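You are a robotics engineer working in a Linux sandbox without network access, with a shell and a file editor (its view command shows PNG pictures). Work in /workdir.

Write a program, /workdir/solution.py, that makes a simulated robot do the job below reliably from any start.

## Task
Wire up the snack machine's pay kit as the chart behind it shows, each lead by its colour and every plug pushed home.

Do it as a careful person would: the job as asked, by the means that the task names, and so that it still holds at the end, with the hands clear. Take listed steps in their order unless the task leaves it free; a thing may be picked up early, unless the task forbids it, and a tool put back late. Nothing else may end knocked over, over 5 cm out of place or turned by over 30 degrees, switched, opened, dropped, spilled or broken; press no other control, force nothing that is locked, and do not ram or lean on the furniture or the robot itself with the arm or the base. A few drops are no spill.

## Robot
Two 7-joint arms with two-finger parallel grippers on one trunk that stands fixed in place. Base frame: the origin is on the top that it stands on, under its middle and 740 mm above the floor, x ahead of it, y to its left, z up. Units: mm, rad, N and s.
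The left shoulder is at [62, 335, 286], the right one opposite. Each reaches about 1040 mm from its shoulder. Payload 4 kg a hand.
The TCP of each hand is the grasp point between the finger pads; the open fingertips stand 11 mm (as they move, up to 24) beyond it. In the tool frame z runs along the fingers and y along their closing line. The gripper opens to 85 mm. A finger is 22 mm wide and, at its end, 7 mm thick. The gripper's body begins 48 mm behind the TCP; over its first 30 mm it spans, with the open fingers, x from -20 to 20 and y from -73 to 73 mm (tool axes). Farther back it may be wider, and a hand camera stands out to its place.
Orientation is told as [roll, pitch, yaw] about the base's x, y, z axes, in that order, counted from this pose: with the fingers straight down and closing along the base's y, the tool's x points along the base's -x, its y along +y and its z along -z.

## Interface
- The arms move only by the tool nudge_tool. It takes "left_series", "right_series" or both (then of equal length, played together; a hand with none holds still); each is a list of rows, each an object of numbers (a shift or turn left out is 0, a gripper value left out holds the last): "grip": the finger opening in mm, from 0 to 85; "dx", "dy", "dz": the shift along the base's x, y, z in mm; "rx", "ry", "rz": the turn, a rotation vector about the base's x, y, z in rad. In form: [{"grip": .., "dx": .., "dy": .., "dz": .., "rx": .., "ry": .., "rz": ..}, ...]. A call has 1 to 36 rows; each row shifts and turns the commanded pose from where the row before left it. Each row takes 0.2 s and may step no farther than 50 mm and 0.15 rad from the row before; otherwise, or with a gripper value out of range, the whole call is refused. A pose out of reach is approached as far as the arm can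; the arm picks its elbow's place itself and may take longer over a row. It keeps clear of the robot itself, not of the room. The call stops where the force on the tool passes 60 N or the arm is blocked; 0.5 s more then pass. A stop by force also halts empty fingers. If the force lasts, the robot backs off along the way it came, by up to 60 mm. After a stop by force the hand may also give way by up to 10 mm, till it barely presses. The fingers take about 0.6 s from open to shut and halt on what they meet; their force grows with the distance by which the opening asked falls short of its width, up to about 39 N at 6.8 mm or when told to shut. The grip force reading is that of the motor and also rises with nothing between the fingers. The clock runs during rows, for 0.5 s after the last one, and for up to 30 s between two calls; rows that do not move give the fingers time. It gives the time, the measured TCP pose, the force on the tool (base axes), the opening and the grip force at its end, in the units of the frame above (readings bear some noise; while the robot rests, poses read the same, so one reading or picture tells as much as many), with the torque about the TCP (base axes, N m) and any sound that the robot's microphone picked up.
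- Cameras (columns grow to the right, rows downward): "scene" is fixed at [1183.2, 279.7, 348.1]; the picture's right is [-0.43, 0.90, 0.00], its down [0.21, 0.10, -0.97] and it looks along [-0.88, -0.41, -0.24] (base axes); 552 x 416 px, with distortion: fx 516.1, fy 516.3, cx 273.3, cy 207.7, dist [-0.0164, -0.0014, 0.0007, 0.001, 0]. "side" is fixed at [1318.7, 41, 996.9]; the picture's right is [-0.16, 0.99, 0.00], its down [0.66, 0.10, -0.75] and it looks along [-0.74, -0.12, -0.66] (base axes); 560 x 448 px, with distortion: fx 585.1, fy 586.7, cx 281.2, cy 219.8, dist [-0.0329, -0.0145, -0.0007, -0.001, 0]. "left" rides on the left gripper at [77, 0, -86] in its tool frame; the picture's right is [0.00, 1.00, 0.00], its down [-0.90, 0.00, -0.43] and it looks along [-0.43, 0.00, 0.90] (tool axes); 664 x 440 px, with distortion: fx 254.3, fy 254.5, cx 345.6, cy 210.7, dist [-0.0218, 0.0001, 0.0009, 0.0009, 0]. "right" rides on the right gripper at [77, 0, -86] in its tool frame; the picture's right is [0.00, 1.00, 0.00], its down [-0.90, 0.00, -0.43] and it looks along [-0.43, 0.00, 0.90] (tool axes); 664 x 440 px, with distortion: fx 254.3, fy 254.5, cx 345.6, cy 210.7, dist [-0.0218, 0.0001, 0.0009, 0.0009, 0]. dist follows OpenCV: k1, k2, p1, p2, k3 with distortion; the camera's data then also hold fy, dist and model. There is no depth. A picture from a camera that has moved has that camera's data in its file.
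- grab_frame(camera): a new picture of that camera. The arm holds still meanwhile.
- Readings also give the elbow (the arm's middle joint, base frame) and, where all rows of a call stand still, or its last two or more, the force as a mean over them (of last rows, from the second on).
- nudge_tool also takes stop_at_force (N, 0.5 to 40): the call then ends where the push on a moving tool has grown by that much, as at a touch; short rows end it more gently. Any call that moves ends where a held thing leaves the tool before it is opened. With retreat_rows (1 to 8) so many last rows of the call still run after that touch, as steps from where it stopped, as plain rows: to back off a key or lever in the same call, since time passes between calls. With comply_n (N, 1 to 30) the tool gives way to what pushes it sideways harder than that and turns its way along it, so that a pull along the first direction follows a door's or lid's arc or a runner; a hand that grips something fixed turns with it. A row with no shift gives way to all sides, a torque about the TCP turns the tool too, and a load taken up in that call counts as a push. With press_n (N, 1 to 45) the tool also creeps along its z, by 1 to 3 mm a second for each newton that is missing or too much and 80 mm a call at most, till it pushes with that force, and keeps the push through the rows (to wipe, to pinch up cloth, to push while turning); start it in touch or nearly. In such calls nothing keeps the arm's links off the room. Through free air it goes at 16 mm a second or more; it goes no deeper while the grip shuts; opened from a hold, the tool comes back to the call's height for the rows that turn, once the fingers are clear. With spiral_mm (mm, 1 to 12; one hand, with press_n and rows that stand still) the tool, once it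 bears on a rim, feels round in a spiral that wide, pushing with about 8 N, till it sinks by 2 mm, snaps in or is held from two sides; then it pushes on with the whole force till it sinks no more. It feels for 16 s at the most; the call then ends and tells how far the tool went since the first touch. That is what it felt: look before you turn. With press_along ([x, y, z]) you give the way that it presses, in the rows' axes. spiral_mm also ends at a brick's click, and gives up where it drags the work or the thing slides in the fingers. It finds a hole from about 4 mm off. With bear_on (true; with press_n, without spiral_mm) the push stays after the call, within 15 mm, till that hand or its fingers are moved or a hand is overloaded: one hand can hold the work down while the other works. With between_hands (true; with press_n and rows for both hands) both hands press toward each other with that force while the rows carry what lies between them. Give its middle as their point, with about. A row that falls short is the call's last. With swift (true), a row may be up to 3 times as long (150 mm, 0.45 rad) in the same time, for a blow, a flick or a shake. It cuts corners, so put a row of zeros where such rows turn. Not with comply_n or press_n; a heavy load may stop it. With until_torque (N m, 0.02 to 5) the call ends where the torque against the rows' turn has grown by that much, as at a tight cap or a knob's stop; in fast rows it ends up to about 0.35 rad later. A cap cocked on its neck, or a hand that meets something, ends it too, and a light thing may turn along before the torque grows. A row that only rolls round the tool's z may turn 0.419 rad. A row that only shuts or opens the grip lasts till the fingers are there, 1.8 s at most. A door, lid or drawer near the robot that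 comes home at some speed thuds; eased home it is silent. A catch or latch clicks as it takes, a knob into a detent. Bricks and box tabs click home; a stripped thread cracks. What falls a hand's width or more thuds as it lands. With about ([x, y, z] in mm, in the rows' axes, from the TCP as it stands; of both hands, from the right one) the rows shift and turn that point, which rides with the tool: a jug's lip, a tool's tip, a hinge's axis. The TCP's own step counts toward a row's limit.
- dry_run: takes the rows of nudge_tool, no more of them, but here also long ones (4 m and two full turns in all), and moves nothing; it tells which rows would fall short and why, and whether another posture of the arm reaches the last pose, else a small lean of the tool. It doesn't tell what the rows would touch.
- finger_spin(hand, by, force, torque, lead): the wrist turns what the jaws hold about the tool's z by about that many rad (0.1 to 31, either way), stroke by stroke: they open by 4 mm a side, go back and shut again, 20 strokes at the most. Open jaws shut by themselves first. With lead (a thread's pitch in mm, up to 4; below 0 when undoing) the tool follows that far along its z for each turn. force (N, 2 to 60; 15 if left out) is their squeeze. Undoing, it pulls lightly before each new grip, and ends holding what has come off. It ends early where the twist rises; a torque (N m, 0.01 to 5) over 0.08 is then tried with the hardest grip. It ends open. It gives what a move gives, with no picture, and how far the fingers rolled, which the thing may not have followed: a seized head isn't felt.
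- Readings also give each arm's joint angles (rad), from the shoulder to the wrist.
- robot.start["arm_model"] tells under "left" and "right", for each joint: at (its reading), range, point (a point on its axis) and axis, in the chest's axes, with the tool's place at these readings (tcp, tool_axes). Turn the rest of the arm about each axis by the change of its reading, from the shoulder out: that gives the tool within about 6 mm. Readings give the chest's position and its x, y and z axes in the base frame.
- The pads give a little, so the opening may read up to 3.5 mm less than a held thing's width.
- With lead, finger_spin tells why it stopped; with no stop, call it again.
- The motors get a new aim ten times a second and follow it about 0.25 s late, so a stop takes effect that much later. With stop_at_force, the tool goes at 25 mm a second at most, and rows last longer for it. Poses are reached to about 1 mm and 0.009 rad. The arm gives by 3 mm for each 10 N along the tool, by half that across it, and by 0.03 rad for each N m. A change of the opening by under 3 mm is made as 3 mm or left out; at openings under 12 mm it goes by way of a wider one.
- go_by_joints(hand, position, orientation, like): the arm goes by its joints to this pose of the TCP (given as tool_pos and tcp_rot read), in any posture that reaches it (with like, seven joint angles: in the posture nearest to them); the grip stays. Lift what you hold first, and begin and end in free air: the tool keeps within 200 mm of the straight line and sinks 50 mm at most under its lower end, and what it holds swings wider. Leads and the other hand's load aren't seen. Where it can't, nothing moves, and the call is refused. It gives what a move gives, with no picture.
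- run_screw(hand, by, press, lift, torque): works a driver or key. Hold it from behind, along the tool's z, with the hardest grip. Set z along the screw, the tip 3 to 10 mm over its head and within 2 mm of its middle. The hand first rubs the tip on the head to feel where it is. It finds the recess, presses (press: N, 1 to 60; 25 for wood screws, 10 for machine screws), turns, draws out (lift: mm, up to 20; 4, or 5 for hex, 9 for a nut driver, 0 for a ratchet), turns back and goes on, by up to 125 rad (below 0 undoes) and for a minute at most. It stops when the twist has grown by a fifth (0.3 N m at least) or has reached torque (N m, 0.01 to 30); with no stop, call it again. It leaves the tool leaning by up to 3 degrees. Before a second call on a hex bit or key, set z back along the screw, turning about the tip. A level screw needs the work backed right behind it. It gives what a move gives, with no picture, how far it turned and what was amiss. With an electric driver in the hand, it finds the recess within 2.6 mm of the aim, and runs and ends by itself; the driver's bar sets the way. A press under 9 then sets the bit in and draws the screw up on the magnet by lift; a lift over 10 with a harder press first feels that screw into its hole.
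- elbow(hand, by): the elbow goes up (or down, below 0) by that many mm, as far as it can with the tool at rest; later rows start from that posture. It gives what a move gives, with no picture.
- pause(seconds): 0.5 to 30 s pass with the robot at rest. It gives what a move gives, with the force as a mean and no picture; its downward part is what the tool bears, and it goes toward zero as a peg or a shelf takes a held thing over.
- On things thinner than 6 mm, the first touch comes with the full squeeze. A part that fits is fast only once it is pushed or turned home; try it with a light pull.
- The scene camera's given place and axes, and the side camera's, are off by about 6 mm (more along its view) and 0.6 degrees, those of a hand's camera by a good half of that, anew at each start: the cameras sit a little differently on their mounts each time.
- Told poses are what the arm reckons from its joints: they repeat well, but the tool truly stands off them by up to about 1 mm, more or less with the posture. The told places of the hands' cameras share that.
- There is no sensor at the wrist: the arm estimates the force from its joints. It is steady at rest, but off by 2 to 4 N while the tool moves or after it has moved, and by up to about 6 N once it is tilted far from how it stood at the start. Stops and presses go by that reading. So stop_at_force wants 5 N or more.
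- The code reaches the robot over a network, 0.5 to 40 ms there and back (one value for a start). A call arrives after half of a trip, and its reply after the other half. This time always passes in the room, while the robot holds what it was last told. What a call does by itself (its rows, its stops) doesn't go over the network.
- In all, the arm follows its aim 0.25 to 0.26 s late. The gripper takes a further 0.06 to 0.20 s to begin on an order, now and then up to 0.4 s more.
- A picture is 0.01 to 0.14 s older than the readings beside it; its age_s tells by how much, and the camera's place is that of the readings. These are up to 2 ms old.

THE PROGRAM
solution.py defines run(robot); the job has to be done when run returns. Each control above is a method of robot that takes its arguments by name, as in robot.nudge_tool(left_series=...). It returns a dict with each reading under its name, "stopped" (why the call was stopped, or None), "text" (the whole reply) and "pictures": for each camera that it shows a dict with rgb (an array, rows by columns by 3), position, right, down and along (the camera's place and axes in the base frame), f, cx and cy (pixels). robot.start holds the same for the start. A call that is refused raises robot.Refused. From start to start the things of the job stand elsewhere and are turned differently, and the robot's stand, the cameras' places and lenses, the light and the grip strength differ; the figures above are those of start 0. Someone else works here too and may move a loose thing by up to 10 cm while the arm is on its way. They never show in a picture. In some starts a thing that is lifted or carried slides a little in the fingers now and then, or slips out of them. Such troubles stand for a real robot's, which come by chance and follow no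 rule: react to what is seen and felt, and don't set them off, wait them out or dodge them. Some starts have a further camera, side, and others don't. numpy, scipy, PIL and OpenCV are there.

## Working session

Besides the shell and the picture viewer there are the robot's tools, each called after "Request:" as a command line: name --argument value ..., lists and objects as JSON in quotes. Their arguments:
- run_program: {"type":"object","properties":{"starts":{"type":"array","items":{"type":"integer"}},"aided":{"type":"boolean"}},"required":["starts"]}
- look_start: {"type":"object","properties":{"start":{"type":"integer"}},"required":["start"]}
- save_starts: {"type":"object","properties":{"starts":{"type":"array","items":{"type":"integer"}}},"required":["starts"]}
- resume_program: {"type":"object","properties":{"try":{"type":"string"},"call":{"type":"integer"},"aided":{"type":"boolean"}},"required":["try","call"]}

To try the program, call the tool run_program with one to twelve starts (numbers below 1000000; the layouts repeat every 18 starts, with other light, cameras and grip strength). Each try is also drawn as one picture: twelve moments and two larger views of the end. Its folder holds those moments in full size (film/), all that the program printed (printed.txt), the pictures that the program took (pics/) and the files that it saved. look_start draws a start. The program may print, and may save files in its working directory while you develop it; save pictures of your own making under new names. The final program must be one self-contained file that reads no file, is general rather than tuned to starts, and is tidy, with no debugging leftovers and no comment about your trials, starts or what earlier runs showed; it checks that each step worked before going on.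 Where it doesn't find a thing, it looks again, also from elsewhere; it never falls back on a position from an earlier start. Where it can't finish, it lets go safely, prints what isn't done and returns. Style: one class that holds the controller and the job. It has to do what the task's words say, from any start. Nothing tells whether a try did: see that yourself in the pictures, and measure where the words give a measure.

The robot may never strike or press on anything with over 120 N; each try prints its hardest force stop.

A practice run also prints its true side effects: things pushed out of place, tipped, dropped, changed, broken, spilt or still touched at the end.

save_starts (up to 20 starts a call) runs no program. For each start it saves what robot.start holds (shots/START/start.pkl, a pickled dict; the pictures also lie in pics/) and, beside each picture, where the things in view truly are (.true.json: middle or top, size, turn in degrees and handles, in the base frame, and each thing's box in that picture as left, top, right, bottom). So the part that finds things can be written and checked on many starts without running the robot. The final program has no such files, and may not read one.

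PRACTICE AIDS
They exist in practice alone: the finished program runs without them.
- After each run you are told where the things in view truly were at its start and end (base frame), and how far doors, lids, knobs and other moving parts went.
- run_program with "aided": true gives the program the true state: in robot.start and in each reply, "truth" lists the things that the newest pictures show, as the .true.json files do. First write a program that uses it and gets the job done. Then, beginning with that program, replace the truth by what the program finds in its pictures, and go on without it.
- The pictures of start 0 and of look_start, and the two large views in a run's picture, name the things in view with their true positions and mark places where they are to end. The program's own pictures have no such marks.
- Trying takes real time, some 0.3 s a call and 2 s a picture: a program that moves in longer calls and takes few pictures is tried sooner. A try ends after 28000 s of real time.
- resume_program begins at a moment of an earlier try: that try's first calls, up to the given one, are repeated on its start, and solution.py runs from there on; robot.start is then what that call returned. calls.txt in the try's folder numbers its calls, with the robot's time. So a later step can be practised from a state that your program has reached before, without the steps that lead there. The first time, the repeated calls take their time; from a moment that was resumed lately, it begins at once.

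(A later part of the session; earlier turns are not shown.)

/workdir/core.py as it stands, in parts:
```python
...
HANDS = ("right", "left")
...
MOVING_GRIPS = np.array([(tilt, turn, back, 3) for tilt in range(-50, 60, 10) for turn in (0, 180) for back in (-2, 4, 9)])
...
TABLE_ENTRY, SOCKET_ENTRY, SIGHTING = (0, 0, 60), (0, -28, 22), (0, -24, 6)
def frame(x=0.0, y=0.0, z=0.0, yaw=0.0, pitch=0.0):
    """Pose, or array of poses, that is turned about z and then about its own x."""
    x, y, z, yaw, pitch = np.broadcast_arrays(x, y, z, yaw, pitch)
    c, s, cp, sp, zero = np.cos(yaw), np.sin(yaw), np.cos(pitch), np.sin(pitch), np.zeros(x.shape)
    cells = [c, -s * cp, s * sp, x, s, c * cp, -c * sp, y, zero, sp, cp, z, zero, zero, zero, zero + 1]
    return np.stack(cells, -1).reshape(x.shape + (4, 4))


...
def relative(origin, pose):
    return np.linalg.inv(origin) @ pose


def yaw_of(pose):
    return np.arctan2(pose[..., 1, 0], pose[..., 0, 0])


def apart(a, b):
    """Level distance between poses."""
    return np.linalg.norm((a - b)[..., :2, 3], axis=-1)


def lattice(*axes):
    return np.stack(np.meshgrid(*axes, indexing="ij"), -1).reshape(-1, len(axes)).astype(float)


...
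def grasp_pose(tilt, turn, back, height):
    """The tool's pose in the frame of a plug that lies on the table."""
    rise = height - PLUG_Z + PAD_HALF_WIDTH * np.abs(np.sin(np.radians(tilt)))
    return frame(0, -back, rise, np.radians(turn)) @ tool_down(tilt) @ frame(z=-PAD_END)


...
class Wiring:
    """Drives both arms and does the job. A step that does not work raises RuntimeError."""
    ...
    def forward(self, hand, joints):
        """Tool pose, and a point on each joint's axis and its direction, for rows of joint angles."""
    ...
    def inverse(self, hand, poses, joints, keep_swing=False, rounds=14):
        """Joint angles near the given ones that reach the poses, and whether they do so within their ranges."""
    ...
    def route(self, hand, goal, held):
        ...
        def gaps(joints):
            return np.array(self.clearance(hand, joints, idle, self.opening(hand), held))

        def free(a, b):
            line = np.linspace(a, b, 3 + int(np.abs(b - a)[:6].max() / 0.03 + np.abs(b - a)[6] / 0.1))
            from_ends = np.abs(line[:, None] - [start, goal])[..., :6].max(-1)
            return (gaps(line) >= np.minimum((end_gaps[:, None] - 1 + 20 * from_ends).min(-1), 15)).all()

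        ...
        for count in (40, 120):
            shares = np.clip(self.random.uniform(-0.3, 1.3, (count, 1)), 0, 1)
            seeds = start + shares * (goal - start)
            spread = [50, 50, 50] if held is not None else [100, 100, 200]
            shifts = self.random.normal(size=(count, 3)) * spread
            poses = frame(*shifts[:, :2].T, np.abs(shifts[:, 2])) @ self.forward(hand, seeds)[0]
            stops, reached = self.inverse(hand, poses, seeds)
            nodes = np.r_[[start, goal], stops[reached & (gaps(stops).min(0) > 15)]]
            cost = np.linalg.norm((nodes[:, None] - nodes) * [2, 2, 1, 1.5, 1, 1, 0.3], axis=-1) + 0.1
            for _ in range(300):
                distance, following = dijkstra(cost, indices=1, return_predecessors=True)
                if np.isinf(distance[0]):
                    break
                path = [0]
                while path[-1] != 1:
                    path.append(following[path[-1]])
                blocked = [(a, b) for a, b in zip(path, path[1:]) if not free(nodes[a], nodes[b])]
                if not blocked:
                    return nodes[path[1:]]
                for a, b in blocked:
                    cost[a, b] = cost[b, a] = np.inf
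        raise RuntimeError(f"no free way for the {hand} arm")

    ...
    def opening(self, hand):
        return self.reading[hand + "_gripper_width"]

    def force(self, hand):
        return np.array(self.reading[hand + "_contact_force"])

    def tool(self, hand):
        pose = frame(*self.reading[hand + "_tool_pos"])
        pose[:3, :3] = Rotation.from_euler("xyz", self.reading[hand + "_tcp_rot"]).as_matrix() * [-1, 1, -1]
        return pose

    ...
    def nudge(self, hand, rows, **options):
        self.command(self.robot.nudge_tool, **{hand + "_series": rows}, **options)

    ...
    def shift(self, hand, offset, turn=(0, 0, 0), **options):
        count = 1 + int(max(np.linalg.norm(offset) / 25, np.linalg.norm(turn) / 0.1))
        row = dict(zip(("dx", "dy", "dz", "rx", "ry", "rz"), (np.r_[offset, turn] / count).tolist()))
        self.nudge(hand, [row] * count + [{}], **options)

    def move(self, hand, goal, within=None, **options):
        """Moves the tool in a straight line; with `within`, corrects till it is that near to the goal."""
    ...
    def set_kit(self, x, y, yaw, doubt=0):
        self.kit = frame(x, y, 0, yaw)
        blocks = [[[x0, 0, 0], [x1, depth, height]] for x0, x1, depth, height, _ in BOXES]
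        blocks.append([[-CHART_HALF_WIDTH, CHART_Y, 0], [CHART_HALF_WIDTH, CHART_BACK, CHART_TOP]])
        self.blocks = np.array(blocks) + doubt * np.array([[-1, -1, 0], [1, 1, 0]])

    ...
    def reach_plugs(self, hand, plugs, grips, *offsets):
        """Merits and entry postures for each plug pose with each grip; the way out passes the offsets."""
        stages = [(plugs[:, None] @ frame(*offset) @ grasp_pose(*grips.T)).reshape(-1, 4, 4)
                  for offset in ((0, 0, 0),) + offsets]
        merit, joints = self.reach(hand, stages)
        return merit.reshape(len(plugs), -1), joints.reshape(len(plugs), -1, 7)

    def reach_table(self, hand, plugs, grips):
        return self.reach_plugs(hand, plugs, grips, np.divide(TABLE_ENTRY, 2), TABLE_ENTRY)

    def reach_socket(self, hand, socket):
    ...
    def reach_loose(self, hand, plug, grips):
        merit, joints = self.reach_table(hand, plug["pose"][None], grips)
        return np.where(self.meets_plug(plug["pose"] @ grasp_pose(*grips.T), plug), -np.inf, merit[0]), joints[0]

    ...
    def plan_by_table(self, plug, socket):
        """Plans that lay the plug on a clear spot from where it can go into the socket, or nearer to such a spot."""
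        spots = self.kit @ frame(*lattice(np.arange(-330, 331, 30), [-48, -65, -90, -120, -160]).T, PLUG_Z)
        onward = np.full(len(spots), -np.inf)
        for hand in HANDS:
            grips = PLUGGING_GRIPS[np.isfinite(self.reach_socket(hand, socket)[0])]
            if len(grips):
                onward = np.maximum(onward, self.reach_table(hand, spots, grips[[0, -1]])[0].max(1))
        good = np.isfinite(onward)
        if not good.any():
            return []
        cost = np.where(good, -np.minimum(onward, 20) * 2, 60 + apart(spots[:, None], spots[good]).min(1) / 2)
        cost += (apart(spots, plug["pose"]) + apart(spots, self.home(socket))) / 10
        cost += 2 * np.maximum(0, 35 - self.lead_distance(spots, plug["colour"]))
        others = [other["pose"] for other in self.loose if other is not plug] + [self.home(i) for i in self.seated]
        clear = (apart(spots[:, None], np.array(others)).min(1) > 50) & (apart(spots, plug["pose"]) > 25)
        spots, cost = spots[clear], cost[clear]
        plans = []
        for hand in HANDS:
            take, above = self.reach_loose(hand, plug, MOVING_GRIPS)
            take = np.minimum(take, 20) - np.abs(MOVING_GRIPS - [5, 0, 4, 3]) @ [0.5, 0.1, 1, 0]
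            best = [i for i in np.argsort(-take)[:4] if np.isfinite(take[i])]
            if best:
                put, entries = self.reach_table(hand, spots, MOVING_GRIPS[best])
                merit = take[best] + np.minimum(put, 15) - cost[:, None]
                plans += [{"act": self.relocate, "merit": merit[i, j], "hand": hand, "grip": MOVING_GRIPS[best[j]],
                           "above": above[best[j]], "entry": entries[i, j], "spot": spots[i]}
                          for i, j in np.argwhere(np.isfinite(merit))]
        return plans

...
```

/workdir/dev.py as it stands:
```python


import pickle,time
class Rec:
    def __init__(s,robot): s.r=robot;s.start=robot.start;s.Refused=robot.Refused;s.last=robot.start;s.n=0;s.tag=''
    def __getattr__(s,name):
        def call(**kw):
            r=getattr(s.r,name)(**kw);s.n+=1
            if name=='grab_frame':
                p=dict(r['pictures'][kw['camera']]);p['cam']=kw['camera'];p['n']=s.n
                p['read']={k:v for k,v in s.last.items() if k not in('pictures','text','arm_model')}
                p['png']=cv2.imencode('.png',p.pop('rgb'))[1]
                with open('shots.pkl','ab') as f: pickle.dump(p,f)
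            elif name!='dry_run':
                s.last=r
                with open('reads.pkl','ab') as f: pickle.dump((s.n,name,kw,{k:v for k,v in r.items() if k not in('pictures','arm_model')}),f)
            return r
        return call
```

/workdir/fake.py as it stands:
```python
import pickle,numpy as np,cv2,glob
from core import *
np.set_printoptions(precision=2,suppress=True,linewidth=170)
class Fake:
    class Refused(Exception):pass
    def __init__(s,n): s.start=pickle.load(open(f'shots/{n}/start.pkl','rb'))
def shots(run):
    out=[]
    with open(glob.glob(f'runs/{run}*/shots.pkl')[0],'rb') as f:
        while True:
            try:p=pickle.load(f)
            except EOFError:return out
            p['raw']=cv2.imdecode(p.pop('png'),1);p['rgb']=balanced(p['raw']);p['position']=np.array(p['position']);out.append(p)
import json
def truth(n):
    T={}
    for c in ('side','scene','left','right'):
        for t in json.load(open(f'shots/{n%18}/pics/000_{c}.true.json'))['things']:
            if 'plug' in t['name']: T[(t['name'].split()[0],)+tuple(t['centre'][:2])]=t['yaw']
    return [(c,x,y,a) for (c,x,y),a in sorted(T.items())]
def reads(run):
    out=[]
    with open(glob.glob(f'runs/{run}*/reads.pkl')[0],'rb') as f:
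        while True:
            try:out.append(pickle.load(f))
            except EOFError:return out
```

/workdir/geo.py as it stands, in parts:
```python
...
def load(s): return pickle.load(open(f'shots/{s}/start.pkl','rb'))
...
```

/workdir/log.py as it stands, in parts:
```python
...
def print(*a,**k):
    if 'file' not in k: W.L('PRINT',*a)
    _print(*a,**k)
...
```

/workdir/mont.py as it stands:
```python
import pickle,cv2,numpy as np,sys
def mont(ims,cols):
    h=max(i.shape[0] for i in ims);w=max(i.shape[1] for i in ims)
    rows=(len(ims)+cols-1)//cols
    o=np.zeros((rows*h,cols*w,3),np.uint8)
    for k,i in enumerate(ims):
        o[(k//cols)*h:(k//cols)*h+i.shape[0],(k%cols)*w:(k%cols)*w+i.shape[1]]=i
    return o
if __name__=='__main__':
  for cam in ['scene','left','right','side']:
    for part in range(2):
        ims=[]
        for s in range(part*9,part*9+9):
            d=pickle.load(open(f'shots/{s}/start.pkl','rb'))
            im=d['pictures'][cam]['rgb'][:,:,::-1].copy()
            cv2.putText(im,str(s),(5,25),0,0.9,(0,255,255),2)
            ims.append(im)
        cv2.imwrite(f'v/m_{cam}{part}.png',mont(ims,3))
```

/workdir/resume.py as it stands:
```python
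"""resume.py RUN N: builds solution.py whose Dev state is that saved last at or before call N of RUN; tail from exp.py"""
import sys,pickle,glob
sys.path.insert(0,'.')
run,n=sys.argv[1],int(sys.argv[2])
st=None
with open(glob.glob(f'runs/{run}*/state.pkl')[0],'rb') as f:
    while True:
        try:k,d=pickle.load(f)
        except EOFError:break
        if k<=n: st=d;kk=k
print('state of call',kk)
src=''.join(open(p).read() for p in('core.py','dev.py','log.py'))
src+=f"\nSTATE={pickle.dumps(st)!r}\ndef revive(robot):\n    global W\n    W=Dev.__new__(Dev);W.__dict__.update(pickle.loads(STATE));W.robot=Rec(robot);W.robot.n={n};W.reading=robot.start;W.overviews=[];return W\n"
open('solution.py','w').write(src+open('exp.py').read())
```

```bash
cd /workdir && python3 - <<'EOF'
s=open('core.py').read()
def sub(a,b,new):
    global s
    i=s.index(a);j=s.index(b,i);s=s[:i]+new+s[j:]
def rep(a,b):
    global s
    assert s.count(a)==1,(a,s.count(a));s=s.replace(a,b)
sub("        def free(a, b):","            cost = np.linalg.norm((nodes",'''        def free(a, b, margin):
            line = np.linspace(a, b, 3 + int(np.abs(b - a)[:6].max() / 0.03 + np.abs(b - a)[6] / 0.1))
            from_ends = np.abs(line[:, None] - [start, goal])[..., :6].max(-1)
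            return (gaps(line) >= np.minimum((end_gaps[:, None] - 1 + margin * from_ends).min(-1), margin)).all()

        end_gaps = gaps(np.array([start, goal]))
        if free(start, goal, 15):
            return [goal]
        for count, margin in ((40, 15), (120, 10), (250, 5)):
            shares = np.clip(self.random.uniform(-0.3, 1.3, (count, 1)), 0, 1)
            seeds = start + shares * (goal - start)
            shifts = self.random.normal(size=(count, 3)) * self.random.uniform(0.2, 1, (count, 1))
            shifts *= [60, 60, 110] if held is not None else [130, 130, 250]
            poses = frame(*shifts[:, :2].T, np.abs(shifts[:, 2])) @ self.forward(hand, seeds)[0]
            seeds[:, 2] += self.random.normal(0, 0.15, count)
            stops, reached = self.inverse(hand, poses, seeds)
            nodes = np.r_[[start, goal], stops[reached & (gaps(stops).min(0) > margin)]]
''')
rep("if not free(nodes[a], nodes[b])]","if not free(nodes[a], nodes[b], margin)]")
open('core.py','w').write(s)
EOF
cat > t4.py <<'EOF'
from fake import *
kits=pickle.load(open('kits2.pkl','rb'))
s=15;w=Wiring(Fake(s));w.set_kit(*kits[s])
w.loose=[dict(colour=c,pose=frame(x,y,7.5,np.radians(a))) for c,x,y,a in truth(s)]
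for p in w.loose: r=relative(w.kit,p['pose']);print(p['colour'],r[:2,3],np.degrees(yaw_of(r)))
p=[p for p in w.loose if abs(relative(w.kit,p['pose'])[0,3]-225)<3][0]
for h in HANDS:
    m,_=w.reach_loose(h,p,MOVING_GRIPS);print(h,np.c_[MOVING_GRIPS,m][np.isfinite(m)])
xs=np.arange(-330,331,30);ys=[-48,-65,-90,-120,-160,-200]
spots=w.kit@frame(*lattice(xs,ys).T,7.5)
for t in(-30,-20,-10,0,5,13):
    m=w.reach_table('left',spots,np.array([[t,0,4,3]]))[0].reshape(len(xs),-1).T
    print(t);print('\n'.join(''.join('%4d'%v if v>-99 else '   .' for v in r) for r in m))
EOF
python3 t4.py
```

```text
blue [  30.23 -199.74] 18.000000000000004
blue [ 296.81 -114.18] 18.000000000000004
green [ 110.84 -107.82] -35.0
green [ 225.39 -187.01] -35.0
red [-190.39 -155.9 ] -15.999999999999991
red [ -56.74 -196.2 ] -16.999999999999993
yellow [-261.1   -25.79] -18.999999999999996
yellow [   1.95 -121.96] -18.999999999999996
right []
left [[-50.     0.    -2.     3.     8.69]
 [-50.     0.     4.     3.    12.42]
 [-50.     0.     9.     3.    15.64]
 [-40.     0.    -2.     3.    33.95]
 [-40.     0.     4.     3.    30.99]
 [-40.     0.     9.     3.    28.65]
 [-30.     0.    -2.     3.     6.81]
 [-30.     0.     4.     3.     3.76]
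 [-30.     0.     9.     3.     1.42]
 [ 30.   180.    -2.     3.     6.8 ]
 [ 30.   180.     4.     3.     3.76]
 [ 30.   180.     9.     3.     1.42]
 [ 40.   180.    -2.     3.    33.96]
 [ 40.   180.     4.     3.    31.01]
 [ 40.   180.     9.     3.    28.66]
 [ 50.   180.     4.     3.    12.45]
 [ 50.   180.     9.     3.    15.67]]
-30
   .   .   .   .   .   .   .   .   .   .   .   .   .   .   .   .   .   .   .   .   .   .   .
   .   .   .   .   .   .   .   .   .   .   .   .   .   .   .   .   .   .   .   .   .   .   .
   .   .   .   .   .   .   .   .   .   .   .   .   .   .   .   .   .   .   .   .   .   .   .
   .   .   4  16  21  21  21  24  27  21  24  25  26  27  28  14   .   .   .   .   7   6   5
  18  36  36  36  35  30  30  31  35  38  38  31  39  40  39  39  32  32  32  28  22  19  33
  23  31  29  30  28  25  21  36  34  26  29  31  36  38  39  38  36  32  28  21  13   7  14
-20
   .   .   .   .   8   6   5   .   .   .   .   .   .   .   .   .   .   .   .   .   .   .   .
   .   .   .   4  19  19  19   .   .   .   .   .   .   .   .   .   .   .   .   .   .   .   .
   .   .   .  16  36  35  34  22  22  22  22  22  22  22  21  15   .   .   .   .   .   .   .
  31  31  32  39  39  40  40  40  40  40  40  40  40  40  40  38  29  29  29  31  28  20  25
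  33  33  32  32  31  30  31  32  33  35  38  39  39  40  40  39  39  39  34  27  19   7   5
  23  24  23  22  17  24  34  35  27  20  22  23  25  25  24  23  20  16  10   .   .   .   .
-10
   .   .   .  11  35  40  40  26  26  26  26  26  26  26  26   8   .   .   .   .   .   .   .
   .   .   .  21  40  40  40  27  27  27  27  27  27  27  27  18   .   .   .   8   .   .   .
  32  32  32  39  40  40  40  40  40  40  40  40  40  40  40  38  29  28  28  30  29  20  12
  34  35  35  35  32  32  33  34  35  36  38  39  39  39  40  39  39  38  33  25  16   3   .
  24  25  25  24  18  27  36  35  24  21  21  23  24  23  22  19  16  11   4   .   .   .   .
  18  20  21  24  31  36  35  27  15   .   .   .   3   .   .   .   .   .   .   .   .   .   .
0
   .   .   .  29  39  39  39  40  40  40  40  40  40  40  40  27   .   .   .  12   .   .   .
  34  34  34  36  33  33  33  35  36  37  39  39  39  39  40  39  32  32  31  25  16   3   .
  28  30  30  28  24  25  35  35  26  27  28  30  31  31  30  29  26  21  15   6   .   .   .
  23  23  23  24  25  33  36  33  20  15  15  16  16  15  13  10   6   .   .   .   .   .   .
  21  22  24  29  36  36  34  22   9   .   .   .   .   .   .   .   .   .   .   .   .   .   .
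  30  35  36  36  36  30  20   7   .   .   .   .   .   .   .   .   .   .   .   .   .   .   .
5
  32  32  32  32  29  29  29  35  31  32  34  35  37  38  38  36  30  29  25  17   6   .   .
  28  29  29  28  22  26  34  35  26  25  26  28  29  29  28  26  23  18  12   3   .   .   .
  23  23  23  24  25  33  36  33  20  15  15  16  16  16  14  11   7   .   .   .   .   .   .
  20  22  22  26  34  36  35  25  13   .   .   .   .   .   .   .   .   .   .   .   .   .   .
  26  30  36  36  36  35  24  12   .   .   .   .   .   .   .   .   .   .   .   .   .   .   .
  36  36  36  35  27  18   6   .   .   .   .   .   .   .   .   .   .   .   .   .   .   .   .
13
  21  22  23  24  25  35  36  32  19  10  11  11  12  11   9   6   .   .   .   .   .   .   .
  20  21  22  24  31  36  35  28  15   .   .   .   .   .   .   .   .   .   .   .   .   .   .
  20  23  26  32  36  36  32  21   7   .   .   .   .   .   .   .   .   .   .   .   .   .   .
  29  33  36  36  36  32  22  10   .   .   .   .   .   .   .   .   .   .   .   .   .   .   .
  36  36  36  33  25  15   4   .   .   .   .   .   .   .   .   .   .   .   .   .   .   .   .
  26  23  17  10   1   .   .   .   .   .   .   .   .   .   .   .   .   .   .   .   .   .   .
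```

```bash
cd /workdir && python3 - <<'EOF'
s=open('core.py').read()
def rep(a,b):
    global s
    assert s.count(a)==1,(a,s.count(a));s=s.replace(a,b)
rep("[-48, -65, -90, -120, -160]","[-48, -65, -90, -120, -160, -200]")
rep("""        clear = (apart(spots[:, None], np.array(others)).min(1) > 50) & (apart(spots, plug["pose"]) > 25)
""","""        way = apart(spots, plug["pose"])
        clear = (apart(spots[:, None], np.array(others + [frame()])).min(1) > 50) & (way > 25) & (way < 260)
""")
rep("""            best = [i for i in np.argsort(-take)[:4] if np.isfinite(take[i])]
""","""            leaders = {tuple(MOVING_GRIPS[i, :2]): i for i in np.argsort(take) if np.isfinite(take[i])}
            best = sorted(leaders.values(), key=lambda i: -take[i])[:4]
""")
rep("""        return self.reach_plugs(hand, plugs, grips, np.divide(TABLE_ENTRY, 2), TABLE_ENTRY)
""","""        return self.reach_plugs(hand, plugs, grips, np.divide(TABLE_ENTRY, 2), TABLE_ENTRY)
""")
open('core.py','w').write(s)
EOF
export OMP_NUM_THREADS=1; (python3 plantest.py 0 2 4 5 12 > v/p1.txt 2>&1 &  python3 plantest.py 15 16 17 6 > v/p2.txt 2>&1; wait); cat v/p1.txt v/p2.txt;cat core.py dev.py log.py > solution.py
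```

```text
0 -310Lt3m-6/1NOROUTE 310Lt13m26/21 [-190Lt-10 [-220, -128]>[-210, -90]] 15s
2 -310Lt3m-13/NOROUTE 310Lt3m-5/12 -190Lt3m4 6s
4 [-310Rt20 [-301, -196]>[-180, -65]] 310Lt7m12/12 -310Lt3m2/1NOROUTE -190Lt3m-7 13s
5 310Lt5m-1/22 [190Lt-10 [213, -150]>[90, -48]] 190Lt13m-0/21 [-25Rt-10 [78, -189]>[60, -160]] 15s
12 [-310Rt30 [-322, -159]>[-210, -48]] 310Lt13m27 190Lt16m8/22 -310Lt3m-2/1NOROUTE -190Lt3m-4 11s
15 -310Rt20m34/12 [310Lt-10 [297, -114]>[240, -65]] 310Lt3m-1/21 [190Lt-30/2NOROUTE [225, -187]>[60, -120]] [190Lt0 [111, -108]>[90, -48]] 190Lt13m-0/21 22s
16 [310Lt-20/2NOROUTE [330, -120]>[150, -120]] [190Lt-10 [225, -129]>[60, -48]] [310Lt0 [151, -120]>[180, -65]] 310Lt3m-1/21 [190Lt0 [90, -96]>[120, -48]] 190Lt10m-5/21 27s
17 [310Lt-10 [310, -70]>[180, -90]] -25Lt3m13 310Lt3m-3 [190Lt-10/12 [242, -95]>[120, -48]] 190Lt10m-6/21 9s
6 [PULL 310L/1 [298, -46]>[281, -91] L52] [310Lt-10/12 [281, -91]>[120, -65]] [190Lt-10 [249, -92]>[60, -48]] [190Lt-10 [113, -126]>[0, -48]] 310Lt3m-1/21 190Lt13m-3 17s
```

Request:
run_program --starts '[0]'

```text
start 0: the program ran to its end; ended at 1558 s after 856 calls; force stops 0; side effects: none; picture: runs/016_start0/film.png
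truly, at the start (base frame, mm): red lead middle [354.0, -280.0, 5.0]; red plug middle [245.0, -209.0, 8.0], turned 25.0 degrees; red plug middle [372.0, -150.0, 8.0], turned 24.0 degrees; yellow lead middle [345.0, -260.0, 3.0]; yellow plug middle [154.0, -187.0, 8.0], turned 28.0 degrees; yellow plug middle [410.0, -59.0, 8.0], turned 23.0 degrees; green lead middle [631.0, -60.0, 3.0]; green plug middle [580.0, 63.0, 8.0], turned 53.0 degrees; green plug middle [501.0, -52.0, 8.0], turned 55.0 degrees; blue lead middle [529.0, -24.0, 3.0]; blue plug middle [526.0, 181.0, 8.0], turned 44.0 degrees; blue plug middle [324.0, -14.0, 8.0], turned 42.0 degrees
truly, at the end (base frame, mm): red lead middle [303.0, -146.0, 20.0]; red plug middle [186.0, -108.0, 40.0], turned 45.0 degrees; red plug middle [268.0, -28.0, 41.0], turned 44.0 degrees; yellow lead middle [346.0, -230.0, 9.0]; yellow plug middle [100.0, -192.0, 40.0], turned 44.0 degrees; yellow plug middle [408.0, -49.0, 8.0], turned 43.0 degrees; green lead middle [448.0, 10.0, 22.0]; green plug middle [453.0, 161.0, 40.0], turned 43.0 degrees; green plug middle [302.0, 10.0, 40.0], turned 45.0 degrees; blue lead middle [521.0, 22.0, 14.0]; blue plug middle [540.0, 244.0, 40.0], turned 44.0 degrees; blue plug middle [338.0, 42.0, 40.0], turned 41.0 degrees
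Setback: the yellow plug did not go home.
Setback: the blue plug did not go home.
Setback: the red plug did not go home.
Setback: the green plug did not go home.
Setback: the red plug did not go home.
Setback: the yellow plug did not go home.
Setback: the yellow plug did not go home.
Setback: the blue plug did not go home.
Setback: the green plug did not go home.
Setback: the red plug did not go home.
Setback: the yellow plug is no longer where it was seen.
Setback: the yellow plug did not go home.
Setback: the blue plug did not go home.
Setback: the yellow plug is no longer where it was seen.
Setback: the yellow plug did not go home.
Setback: the yellow plug is no longer where it was seen.
Setback: the yellow plug is no longer where it was seen.
Setback: the yellow plug is no longer where it was seen.
Setback: the yellow plug is no longer where it was seen.
Setback: the yellow plug is no longer where it was seen.
Setback: the yellow plug is no longer where it was seen.
Setback: the yellow plug is no longer where it was seen.
Not done: [{'x': 75, 'hole': (13, 9), 'colour': 'yellow', 'shade': np.float64(0.36)}]
```

```bash
cd /workdir; grep -v survey runs/016_start0/log.txt | grep -v PRINT | cut -c1-170 | sed "s/'press_n': //; s/'spiral_mm'/sp/" | head -150
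```

```text
[9 t22] kit [303.89  50.5   44.54]
[12 t30] kit [311.41  31.    45.6 ]
[14 t37]   travel off right [ 0.02  0.    0.05 -0.01 -0.03  0.01  0.01]
[17 t44] cal left [ 1.25  2.85 -3.42]
[22 t59]   travel off right [ 0.04 -0.    0.05  0.   -0.02 -0.    0.03]
[23 t59] cal right [-2.88 -2.17  2.05]
[25 t66]   socket -190 [4.67 2.  ] q0.86
[25 t66]   socket -75 [3.23 1.51] q0.97
[25 t66]   socket 75 [1.9  0.75] q0.97
[25 t66]   socket -25 [2.75 1.25] q0.96
[25 t66]   socket 190 [1.27 0.3 ] q0.99
[25 t66]   socket 25 [2.3  0.89] q0.96
[27 t69]   socket -190 [2.67 2.57] q0.88
[27 t69]   socket -75 [1.7  1.78] q0.97
[27 t69]   socket -310 [3.8  3.23] q0.99
[27 t69]   socket 75 [0.1  0.67] q0.96
[27 t69]   socket -25 [1.15 1.33] q0.97
[27 t69]   socket 25 [0.7  1.01] q0.96
[30 t76]   travel off right [ 0.01  0.01  0.03 -0.02 -0.02  0.01  0.01]
[33 t80]   socket 75 [2.81 1.51] q0.95
[33 t80]   socket 190 [2.97 0.45] q0.99
[33 t80]   socket 25 [2.41 2.08] q0.85
[33 t80]   socket 310 [ 2.77 -0.85] q0.76
[33 t80] kit [312.38  33.79  45.21]
[35 t85]   travel off left [ 0.02  0.    0.03 -0.   -0.01  0.    0.01]
[42 t97] PLAN yellow (-268.6,-47.4,7.5,-16) -> -310 plug_in left [3. 0. 8. 6.] m-3  0.3s
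[45 t104]   travel off right [ 0.02  0.01  0.04 -0.02 -0.02  0.01  0.  ]
[55 t120]   inhand [-0.41  0.09  0.4 ] q0.70 w17.3
[61 t126]   inhand [-0.12  0.08  0.03] q0.80 w17.3
[61 t126]   socket -310 [0.11 2.25] q0.94
[61 t126]   aim (-309.9,-11.8,40.3,-0)
[65 t131]   nudge {12} (-309.6,-15.6,40.4,0) [ -0.68 -10.96   0.3 ] None 
[66 t148]   nudge {12, sp: 5} (-309.2,-14.8,40.3,0) [-3.06 -6.14  4.5 ] None 
[67 t149]   nudge {20} (-309.2,-14.9,40.7,1) [ -5.09 -19.57   0.3 ] None 
[68 t151]   nudge {28} (-308.9,-14.6,41.2,1) [ -6.11 -27.63  -0.7 ] None 
[71 t154] RECOVER
[83 t177]   travel off right [-0.06 -0.   -0.07 -0.    0.02 -0.   -0.02]
[87 t182] PLAN blue (254.5,-48.3,7.5,-2) -> 310 plug_in left [13.   0.   8.   4.5] m26  0.3s
[90 t190]   travel off right [ 0.02 -0.    0.04  0.   -0.02 -0.    0.01]
[97 t199]   inhand [0.01 0.   0.25] q0.72 w17.3
[99 t202]   travel off left [ 0.02 -0.01  0.04 -0.   -0.03 -0.01  0.02]
[103 t205]   inhand [-0.68 -0.    0.3 ] q0.74 w17.3
[103 t205]   socket 310 [ 0.63 -0.63] q0.85
[103 t205]   aim (310.6,-14.7,40.3,-0)
[107 t210]   nudge {12} (310.5,-17.6,40.8,-0) [  0.1  -11.31  -0.9 ] None 
[108 t227]   nudge {12, sp: 5} (310.8,-16.4,42.6,0) [-8.93 -4.92  9.  ] None 
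[109 t229]   nudge {20} (311.0,-16.2,42.9,-0) [ -7.92 -19.7    6.5 ] None 
[110 t231]   nudge {28} (311.0,-16.1,43.4,-0) [ -8.09 -27.05   5.4 ] None 
[113 t234] RECOVER
[117 t239]   nudge {'stop_at_force': 6} (256.1,-47.8,8.9,-1) [1.27 0.28 2.9 ] None stopped in row 2 (left hand): the force on the tool changed 
[124 t253]   travel off right [-0.06  0.   -0.07 -0.    0.01 -0.   -0.01]
[128 t258] PLAN red (-218.6,-125.3,7.5,-20) -> -190 relocate left [-10   0   4   3] m56 spot(-210.0,-90.0,7.5,-0) 9.2s
[131 t276]   travel off right [ 0.02 -0.    0.06  0.   -0.04  0.    0.02]
[141 t290]   inhand [0.56 0.09 0.44] q0.83 w17.3
[153 t313]   travel off right [-0.04 -0.   -0.05  0.    0.01 -0.   -0.02]
[157 t319] PLAN red (-210.7,-92.6,7.5,-14) -> -190 plug_in left [3. 0. 8. 6.] m-5  0.3s
[160 t327]   travel off right [ 0.02  0.01  0.04 -0.01 -0.03  0.01  0.01]
[163 t334]   travel off left [-0.02 -0.   -0.04 -0.    0.03 -0.   -0.02]
[168 t340]   inhand [0.4  0.04 0.22] q0.74 w17.3
[172 t344]   inhand [0.16 0.04 0.46] q0.83 w17.3
[172 t344]   socket -190 [0.43 1.99] q0.89
[172 t344]   aim (-189.6,-12.1,40.3,-0)
[176 t349]   nudge {12} (-189.3,-16.4,40.6,0) [ -0.68 -11.24  -0.7 ] None 
[177 t366]   nudge {12, sp: 5} (-190.3,-15.7,41.9,-2) [ 2.88 -5.03  7.2 ] None 
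[178 t368]   nudge {20} (-190.4,-15.3,42.6,-1) [  0.28 -20.44   1.4 ] None 
[179 t370]   nudge {28} (-190.4,-14.9,42.9,-1) [  0.61 -27.58   0.5 ] None 
[183 t373] RECOVER
[185 t376]   travel off left [-0.02 -0.   -0.03 -0.    0.03 -0.   -0.02]
[195 t395]   travel off right [-0.07 -0.   -0.07  0.    0.01 -0.01 -0.02]
[199 t401] PLAN green (210.0,-171.8,7.5,9) -> 190 plug_in right [20.  0.  4.  3.] m23  0.3s
[208 t412]   inhand [ 2.09 -0.01 -1.62] q0.70 w16.7
[212 t417]   inhand [ 1.51 -0.01 -1.19] q0.79 w16.7
[212 t417]   socket 190 [-0.51  1.57] q0.40
[212 t417]   aim (190.0,-14.1,40.3,-0)
[216 t422]   nudge {12} (190.4,-18.2,40.6,-1) [ 0.39 -9.19 -0.9 ] None 
[217 t438]   nudge {12, sp: 5} (192.2,-17.7,39.9,3) [ -3.2  -6.  -12.2] None 
[218 t440]   nudge {20} (192.3,-17.6,40.4,3) [ -7.43 -20.34  -9.4 ] None 
[219 t443]   nudge {28} (192.4,-17.2,41.2,3) [-1.69  1.84 -0.3 ] None stopped in row 7 (right hand): the arm was blocked; the comm
[220 t444] RECOVER
[234 t466] PLAN red (-84.8,-172.4,7.5,-32) -> -75 plug_in right [13.   0.   8.   4.5] m39  0.3s
[244 t480]   inhand [ 0.68  0.01 -1.29] q0.67 w17.3
[248 t483]   inhand [ 0.64  0.05 -1.18] q0.78 w17.3
[248 t483]   socket -75 [-0.33  1.  ] q0.88
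[248 t483]   aim (-75.3,-13.1,40.3,-0)
[252 t488]   nudge {12} (-73.9,-16.8,40.0,-0) [  0.24 -11.6   -0.3 ] None 
[253 t505]   nudge {12, sp: 5} (-73.6,-15.8,43.9,1) [-6.04 -7.54 -3.  ] None 
[254 t507]   nudge {20} (-73.7,-15.8,44.2,1) [ -7.   -19.07  -2.  ] None 
[255 t509]   nudge {28} (-73.4,-15.5,44.4,1) [ -9.23 -28.75  -1.1 ] None 
[258 t512] RECOVER
[262 t516]   nudge {'stop_at_force': 6} (-85.7,-172.1,10.3,-32) [-0.64  0.36  0.1 ] None stopped in row 2 (right hand): the force on the tool changed
[270 t528] PLAN yellow (2.8,-137.9,7.5,-22) -> 75 plug_in right [13.   0.   8.   4.5] m39  0.3s
[278 t539]   inhand [ 0.55 -0.02 -0.79] q0.64 w17.3
[282 t543]   inhand [ 0.13  0.   -1.11] q0.78 w17.3
[282 t543]   socket 75 [-0.43  1.08] q0.44
[282 t543]   aim (75.0,-14.1,40.3,-0)
[284 t546]   nudge {12} (75.5,-16.8,40.6,-1) [ -1.24 -11.52  -0.1 ] None 
[285 t555]   nudge {12, sp: 5} (75.5,-16.4,41.6,-0) [ 0.   0.  -1.9] None stopped in row 7 (right hand): it sank and bears again, or i
[286 t557]   nudge {20} (75.2,-16.2,42.0,-1) [ -3.89 -19.5    0.8 ] None 
[287 t559]   nudge {28} (75.5,-15.8,42.1,-2) [ -4.2  -27.99   2.8 ] None 
[291 t563] RECOVER
[298 t572]   travel off right [ 0.05 -0.    0.05  0.   -0.01 -0.    0.01]
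[303 t580] PLAN blue (-25.2,-43.8,7.5,-3) -> 25 plug_in right [13.   0.   8.   4.5] m39  0.4s
[313 t593]   inhand [ 0.37  0.04 -0.86] q0.68 w17.3
[317 t596]   inhand [ 0.41  0.04 -1.16] q0.75 w17.3
[317 t596]   socket 25 [-0.33  0.55] q0.93
[317 t596]   aim (24.7,-13.5,40.3,-0)
[321 t601]   nudge {12} (24.4,-20.9,40.3,-0) [ -2.66 -12.65   1.2 ] None 
[322 t611]   nudge {12, sp: 5} (24.7,-16.3,41.1,-3) [-0.71  0.   -0.3 ] None stopped in row 7 (right hand): it sank and bears again, or i
[323 t613]   nudge {20} (25.0,-12.4,41.1,-3) [ -2.19 -18.52   1.1 ] snap 
[334 t627] PLAN green (71.6,-194.2,7.5,28) -> -25 plug_in right [13.   0.   8.   4.5] m39  0.4s
[341 t638]   inhand [ 2.49  0.02 -1.85] q0.86 w17.3
[345 t642]   inhand [ 1.26 -0.   -1.4 ] q0.77 w16.7
[345 t642]   socket -25 [-0.33  6.06] q0.28
[345 t642]   aim (-25.0,-14.1,40.3,-0)
[348 t646]   nudge {12} (-24.2,-18.0,40.6,-0) [ -1.6  -11.59   0.4 ] None 
[349 t663]   nudge {12, sp: 5} (-23.6,-17.0,40.5,-0) [-4.2 -6.7  2.9] None 
[350 t665]   nudge {20} (-23.9,-16.5,40.7,-0) [ -6.37 -19.85   3.7 ] None 
[351 t667]   nudge {28} (-23.8,-12.2,39.7,-1) [ -6.96 -27.48   2.  ] snap 
[361 t680] PLAN yellow (-268.5,-45.2,7.5,0) -> -310 plug_in left [3. 0. 8. 6.] m-3  0.3s
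[364 t687]   travel off right [ 0.02 -0.01  0.06  0.01 -0.04 -0.01  0.02]
[372 t700]   inhand [0.58 0.09 0.42] q0.80 w17.3
[376 t703]   inhand [0.55 0.11 0.4 ] q0.79 w17.3
[376 t703]   socket -310 [0.43 2.92] q0.93
[376 t703]   aim (-309.6,-11.2,40.3,-0)
[380 t708]   nudge {12} (-309.5,-15.9,40.6,0) [ -1.88 -11.87  -2.8 ] None 
[381 t725]   nudge {12, sp: 5} (-310.5,-15.0,39.6,-2) [ 0.32 -8.98 -5.2 ] None 
[382 t727]   nudge {20} (-310.4,-14.6,40.3,-2) [ -3.18 -19.5   -7.7 ] None 
[383 t728]   nudge {28} (-310.2,-13.9,41.5,-2) [ -2.43 -27.5   -8.3 ] None 
[386 t731] RECOVER
[395 t746]   travel off left [ 0.02  0.    0.04 -0.01 -0.01  0.01  0.01]
[398 t753]   travel off right [-0.08  0.   -0.09 -0.    0.01 -0.   -0.02]
[402 t758] PLAN blue (255.9,-46.6,7.5,7) -> 310 plug_in left [13.   0.   8.   4.5] m26  0.3s
[405 t766]   travel off right [ 0.03  0.    0.07 -0.01 -0.04  0.01  0.02]
[407 t770]   travel off left [ 0.02 -0.02  0.05 -0.   -0.04 -0.02  0.03]
[412 t776]   inhand [ 0.84 -0.02  0.39] q0.71 w17.3
[414 t779]   travel off left [ 0.02 -0.01  0.03 -0.   -0.03 -0.01  0.02]
[418 t782]   inhand [0.46 0.04 0.28] q0.76 w17.3
[418 t782]   socket 310 [0.63 0.23] q0.90
[418 t782]   aim (310.6,-13.9,40.3,-0)
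[422 t786]   nudge {12} (310.3,-17.3,40.4,-0) [  0.38 -11.32  -0.8 ] None 
[423 t803]   nudge {12, sp: 5} (309.5,-16.8,40.3,-2) [-0.02 -5.94  3.5 ] None 
[424 t805]   nudge {20} (309.5,-16.2,40.9,-2) [  2.12 -20.58  -0.5 ] None 
[425 t807]   nudge {28} (309.8,-14.3,41.4,-2) [  3.09 -25.11   0.7 ] None 
[426 t808]   nudge {} (309.8,-12.4,40.5,-2) [ 0.25 -7.78  1.3 ] snap 
[428 t810]   nudge {} (310.8,-36.3,38.4,0) [0.36 2.9  1.9 ] pop 
[428 t810] RECOVER
[430 t812]   travel off left [ 0.02 -0.02  0.05 -0.   -0.04 -0.02  0.03]
[443 t835] PLAN red (-211.9,-89.6,7.5,-19) -> -190 plug_in left [3. 0. 8. 6.] m-4  0.3s
[449 t850]   travel off left [-0.02 -0.   -0.04  0.    0.03 -0.01 -0.02]
[454 t856]   inhand [0.84 0.06 0.12] q0.72 w16.7
```

View /workdir/runs/016_start0/film.png

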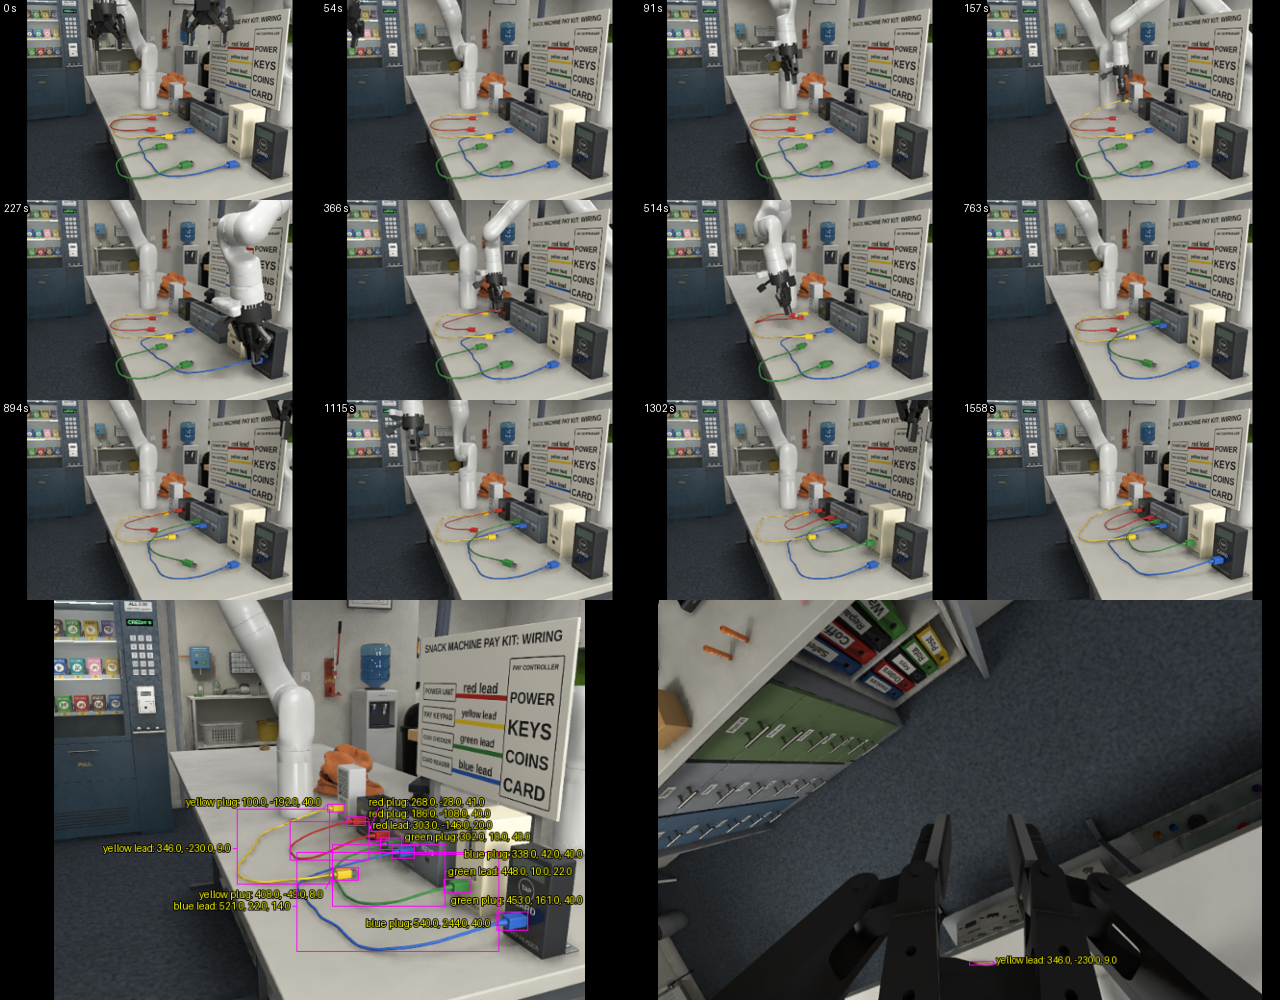

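```bash
cd /workdir && cat > exp.py <<'EOF'
def show(w,h,tag):
    r=relative(w.kit,w.tool(h)@w.held)
    print(tag,r[:3,3],'rpy',np.degrees(Rotation.from_matrix(r[:3,:3]).as_rotvec()).round(1),'F',(w.force(h)@w.kit[:3,:3]).round(1),'M',(np.array(w.reading[h+'_moment'])@w.kit[:3,:3]),w.reading.get('heard') or '',(w.reading['stopped'] or '')[:70],w.opening(h))
def run(robot):
    w=revive(robot);h='left';w.held=np.linalg.inv(grasp_pose(3,0,8,6))
    T0=w.tool(h);inward=w.kit[:3,1]
    def back():
        for _ in range(4):
            load=-w.force(h)@inward
            if load<3:break
            w.shift(h,-inward*load/2)
        w.shift(h,-inward*12);show(w,h,'out');w.move(h,T0,within=.3)
    show(w,h,'start')
    for pitch,opt in((0,{}),(2.5,{}),(-2.5,{}),(0,{'comply_n':2})):
        P=T0@w.held
        w.move(h,P@frame(y=20)@frame(pitch=np.radians(pitch))@frame(y=-20)@np.linalg.inv(w.held),within=.3)
        print('---',pitch,opt)
        for n in(8,12,16,20,24,28,33):
            w.nudge(h,[{}]*10,press_along=inward.tolist(),press_n=n,**opt);show(w,h,n)
            if w.reading.get('heard'):break
        back()
EOF
python3 resume.py 016 64
```

```text
state of call 42
```

Request:
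resume_program --try "runs/016_start0" --call 64

```text
start 0: the program ran to its end; ended at 221 s after 58 calls; force stops 0; side effects: pk yellow lead a is still touched; picture: runs/017_start0/film.png
truly, at the start (base frame, mm): red lead middle [354.0, -280.0, 5.0]; red plug middle [245.0, -209.0, 8.0], turned 25.0 degrees; red plug middle [372.0, -150.0, 8.0], turned 24.0 degrees; yellow lead middle [345.0, -260.0, 3.0]; yellow plug middle [154.0, -187.0, 8.0], turned 28.0 degrees; yellow plug middle [410.0, -59.0, 8.0], turned 23.0 degrees; green lead middle [631.0, -60.0, 3.0]; green plug middle [580.0, 63.0, 8.0], turned 53.0 degrees; green plug middle [501.0, -52.0, 8.0], turned 55.0 degrees; blue lead middle [529.0, -24.0, 3.0]; blue plug middle [526.0, 181.0, 8.0], turned 44.0 degrees; blue plug middle [324.0, -14.0, 8.0], turned 42.0 degrees
truly, at the end (base frame, mm): red lead middle [354.0, -280.0, 5.0]; red plug middle [245.0, -209.0, 8.0], turned 25.0 degrees; red plug middle [372.0, -150.0, 8.0], turned 24.0 degrees; yellow lead middle [338.0, -258.0, 9.0]; yellow plug middle [113.0, -205.0, 41.0], turned 45.0 degrees; yellow plug middle [410.0, -59.0, 8.0], turned 23.0 degrees; green lead middle [631.0, -60.0, 3.0]; green plug middle [580.0, 63.0, 8.0], turned 53.0 degrees; green plug middle [501.0, -52.0, 8.0], turned 55.0 degrees; blue lead middle [529.0, -24.0, 3.0]; blue plug middle [526.0, 181.0, 8.0], turned 44.0 degrees; blue plug middle [324.0, -14.0, 8.0], turned 42.0 degrees; orange team shirt middle [-245.0, -310.0, 50.0], its own corners (two of the hem, then the upper outer ends) [[-288.0, -238.0, 2.0], [-276.0, -272.0, 1.0], [-380.0, -306.0, 11.0], [-323.0, -295.0, 1.0]], the middle of its top edge [-223.0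, -312.0, 100.0], 12% lying open
0.3  0.5] F [ -2.7 -20.7  -0.9] M [-0.45 -0.15  0.08]   16.7
24 [-309.47  -12.37   41.42] rpy [-2.2  0.3  0.6] F [ -2.9 -23.9  -2.2] M [-0.47 -0.13  0.08]   16.7
28 [-309.51  -11.09   41.55] rpy [-2.7  0.6  0.4] F [ -2.9 -28.1  -3.8] M [-0.63  0.09 -0.09] snap  16.7
out [-310.28  -14.     40.19] rpy [ 0.8 -0.2 -0.4] F [2.3 9.9 5.4] M [ 0.09  0.13 -0.11]   16.7
--- 2.5 {}
8 [-309.61  -19.27   39.99] rpy [ 1.4  0.5 -0.2] F [-0.7 -7.4 -0.1] M [-0.08 -0.06  0.18]   16.7
12 [-309.61  -15.45   40.11] rpy [0.9 0.6 0. ] F [ -1.4 -11.9  -0.8] M [-0.35  0.09  0.05]   16.7
16 [-309.38  -14.69   40.34] rpy [0.5 0.6 0.1] F [ -0.8 -15.8  -2.1] M [-0.24  0.09 -0.01]   16.7
20 [-309.6   -10.56   40.39] rpy [0.2 0.8 0.1] F [ -2.2 -18.8  -0.9] M [-0.55  0.17  0.13] snap  16.7
out [-310.11  -14.05   39.01] rpy [ 3.2  0.2 -0.6] F [ 0.8 10.   4.4] M [0.09 0.05 0.07]   16.7
--- -2.5 {}
8 [-309.67  -17.28   41.63] rpy [-3.5  0.2  0.1] F [-0.7 -5.5  2.6] M [-0.25  0.03  0.02]   16.7
12 [-309.57  -17.09   41.86] rpy [-4.1  0.3  0.2] F [ -2.1 -11.5   0.2] M [-0.34 -0.2   0.09]   16.7
16 [-309.43  -16.81   42.19] rpy [-4.6  0.4  0.4] F [ -2.8 -16.5  -1.6] M [-0.35 -0.15  0.2 ]   16.7
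20 [-309.32  -16.5    42.25] rpy [-4.9  0.4  0.5] F [ -3.  -19.4  -1.4] M [-0.43 -0.16  0.21]   16.7
24 [-309.09  -16.39   42.5 ] rpy [-5.3  0.5  0.8] F [ -4.4 -23.1  -3.6] M [-0.58 -0.22  0.33]   16.7
28 [-309.    -16.13   42.75] rpy [-5.7  0.6  0.8] F [ -3.9 -27.8  -4.3] M [-0.69 -0.17  0.25]   16.7
33 [-309.15  -15.75   42.82] rpy [-6.   0.8  1. ] F [ -5.3 -33.1  -6.2] M [-0.79 -0.16  0.29]   16.7
out [-309.21  -26.08   40.12] rpy [-2.9  0.1 -0.1] F [0.2 2.2 1.6] M [-0.37  0.11 -0.08]   16.7
--- 0 {'comply_n': 2}
8 [-309.43  -16.71   40.64] rpy [-1.4 -0.   0. ] F [-0.7 -4.3  1.7] M [-0.18  0.17  0.12]   16.7
12 [-309.41  -15.59   41.3 ] rpy [-3.   0.1  0.1] F [  0.1 -12.4   0.4] M [-0.3   0.19  0.1 ]   16.7
16 [-309.3   -15.33   41.45] rpy [-3.4  0.2  0.2] F [ -0.3 -16.5   0.2] M [-0.46  0.22  0.05]   16.7
20 [-309.16  -15.3    41.79] rpy [-3.9  0.3  0.4] F [ -0.4 -19.7  -1.3] M [-0.58  0.21  0.11]   16.7
24 [-309.08  -15.04   41.93] rpy [-4.3  0.4  0.5] F [ -0.7 -23.9  -1.1] M [-0.7   0.21  0.11]   16.7
28 [-309.23  -15.07   42.08] rpy [-4.7  0.4  0.6] F [ -0.2 -28.8  -1. ] M [-0.74  0.15  0.07]   16.7
33 [-309.18  -14.86   42.14] rpy [-5.   0.4  0.8] F [  0.5 -33.3  -0.7] M [-0.73  0.16  0.07]   16.7
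out [-310.98  -23.6    35.89] rpy [-2.4  0.  -0.2] F [-0.6  0.4  2.7] M [-0.33 -0.01  0.05]   16.7
```

```bash
cd /workdir && grep -E "survey|PLAN|PRINT" runs/016_start0/log.txt | tail -7 | cut -c1-150; cat > t4.py <<'EOF'
from fake import *
from mont import mont
S=shots('016');ims=[]
for n in(61,103,172,212,248,282,317,345):
    p=[p for p in S if p['n']==n][0]
    ims.append(cv2.resize(p['raw'][230:390,295:395,::-1],None,fx=3.6,fy=3.6,interpolation=cv2.INTER_CUBIC))
a=mont(ims,4)
b=mont([S[-1]['raw'][:,:,::-1],S[-2]['raw'][:,:,::-1]],2)
cv2.imwrite('v/a.png',mont([a,b],1)[:a.shape[0]+440])
EOF
python3 t4.py
```

```text
[845 t1540] survey 1 y(8.8,-128.6,7.5,3)q0.70
[845 t1540] PLAN yellow (8.8,-128.6,7.5,3) -> 75 plug_in right [16.   0.   4.   3.8] m33  0.2s
[848 t1544] PRINT Setback: the yellow plug is no longer where it was seen.
[851 t1548] survey 1 y(8.4,-128.5,7.5,7)q0.69
[851 t1548] PLAN yellow (8.4,-128.5,7.5,7) -> 75 plug_in right [13.   0.   4.   4.5] m31  0.2s
[854 t1552] PRINT Setback: the yellow plug is no longer where it was seen.
[856 t1558] PRINT Not done: [{'x': 75, 'hole': (13, 9), 'colour': 'yellow', 'shade': np.float64(0.36)}]
```

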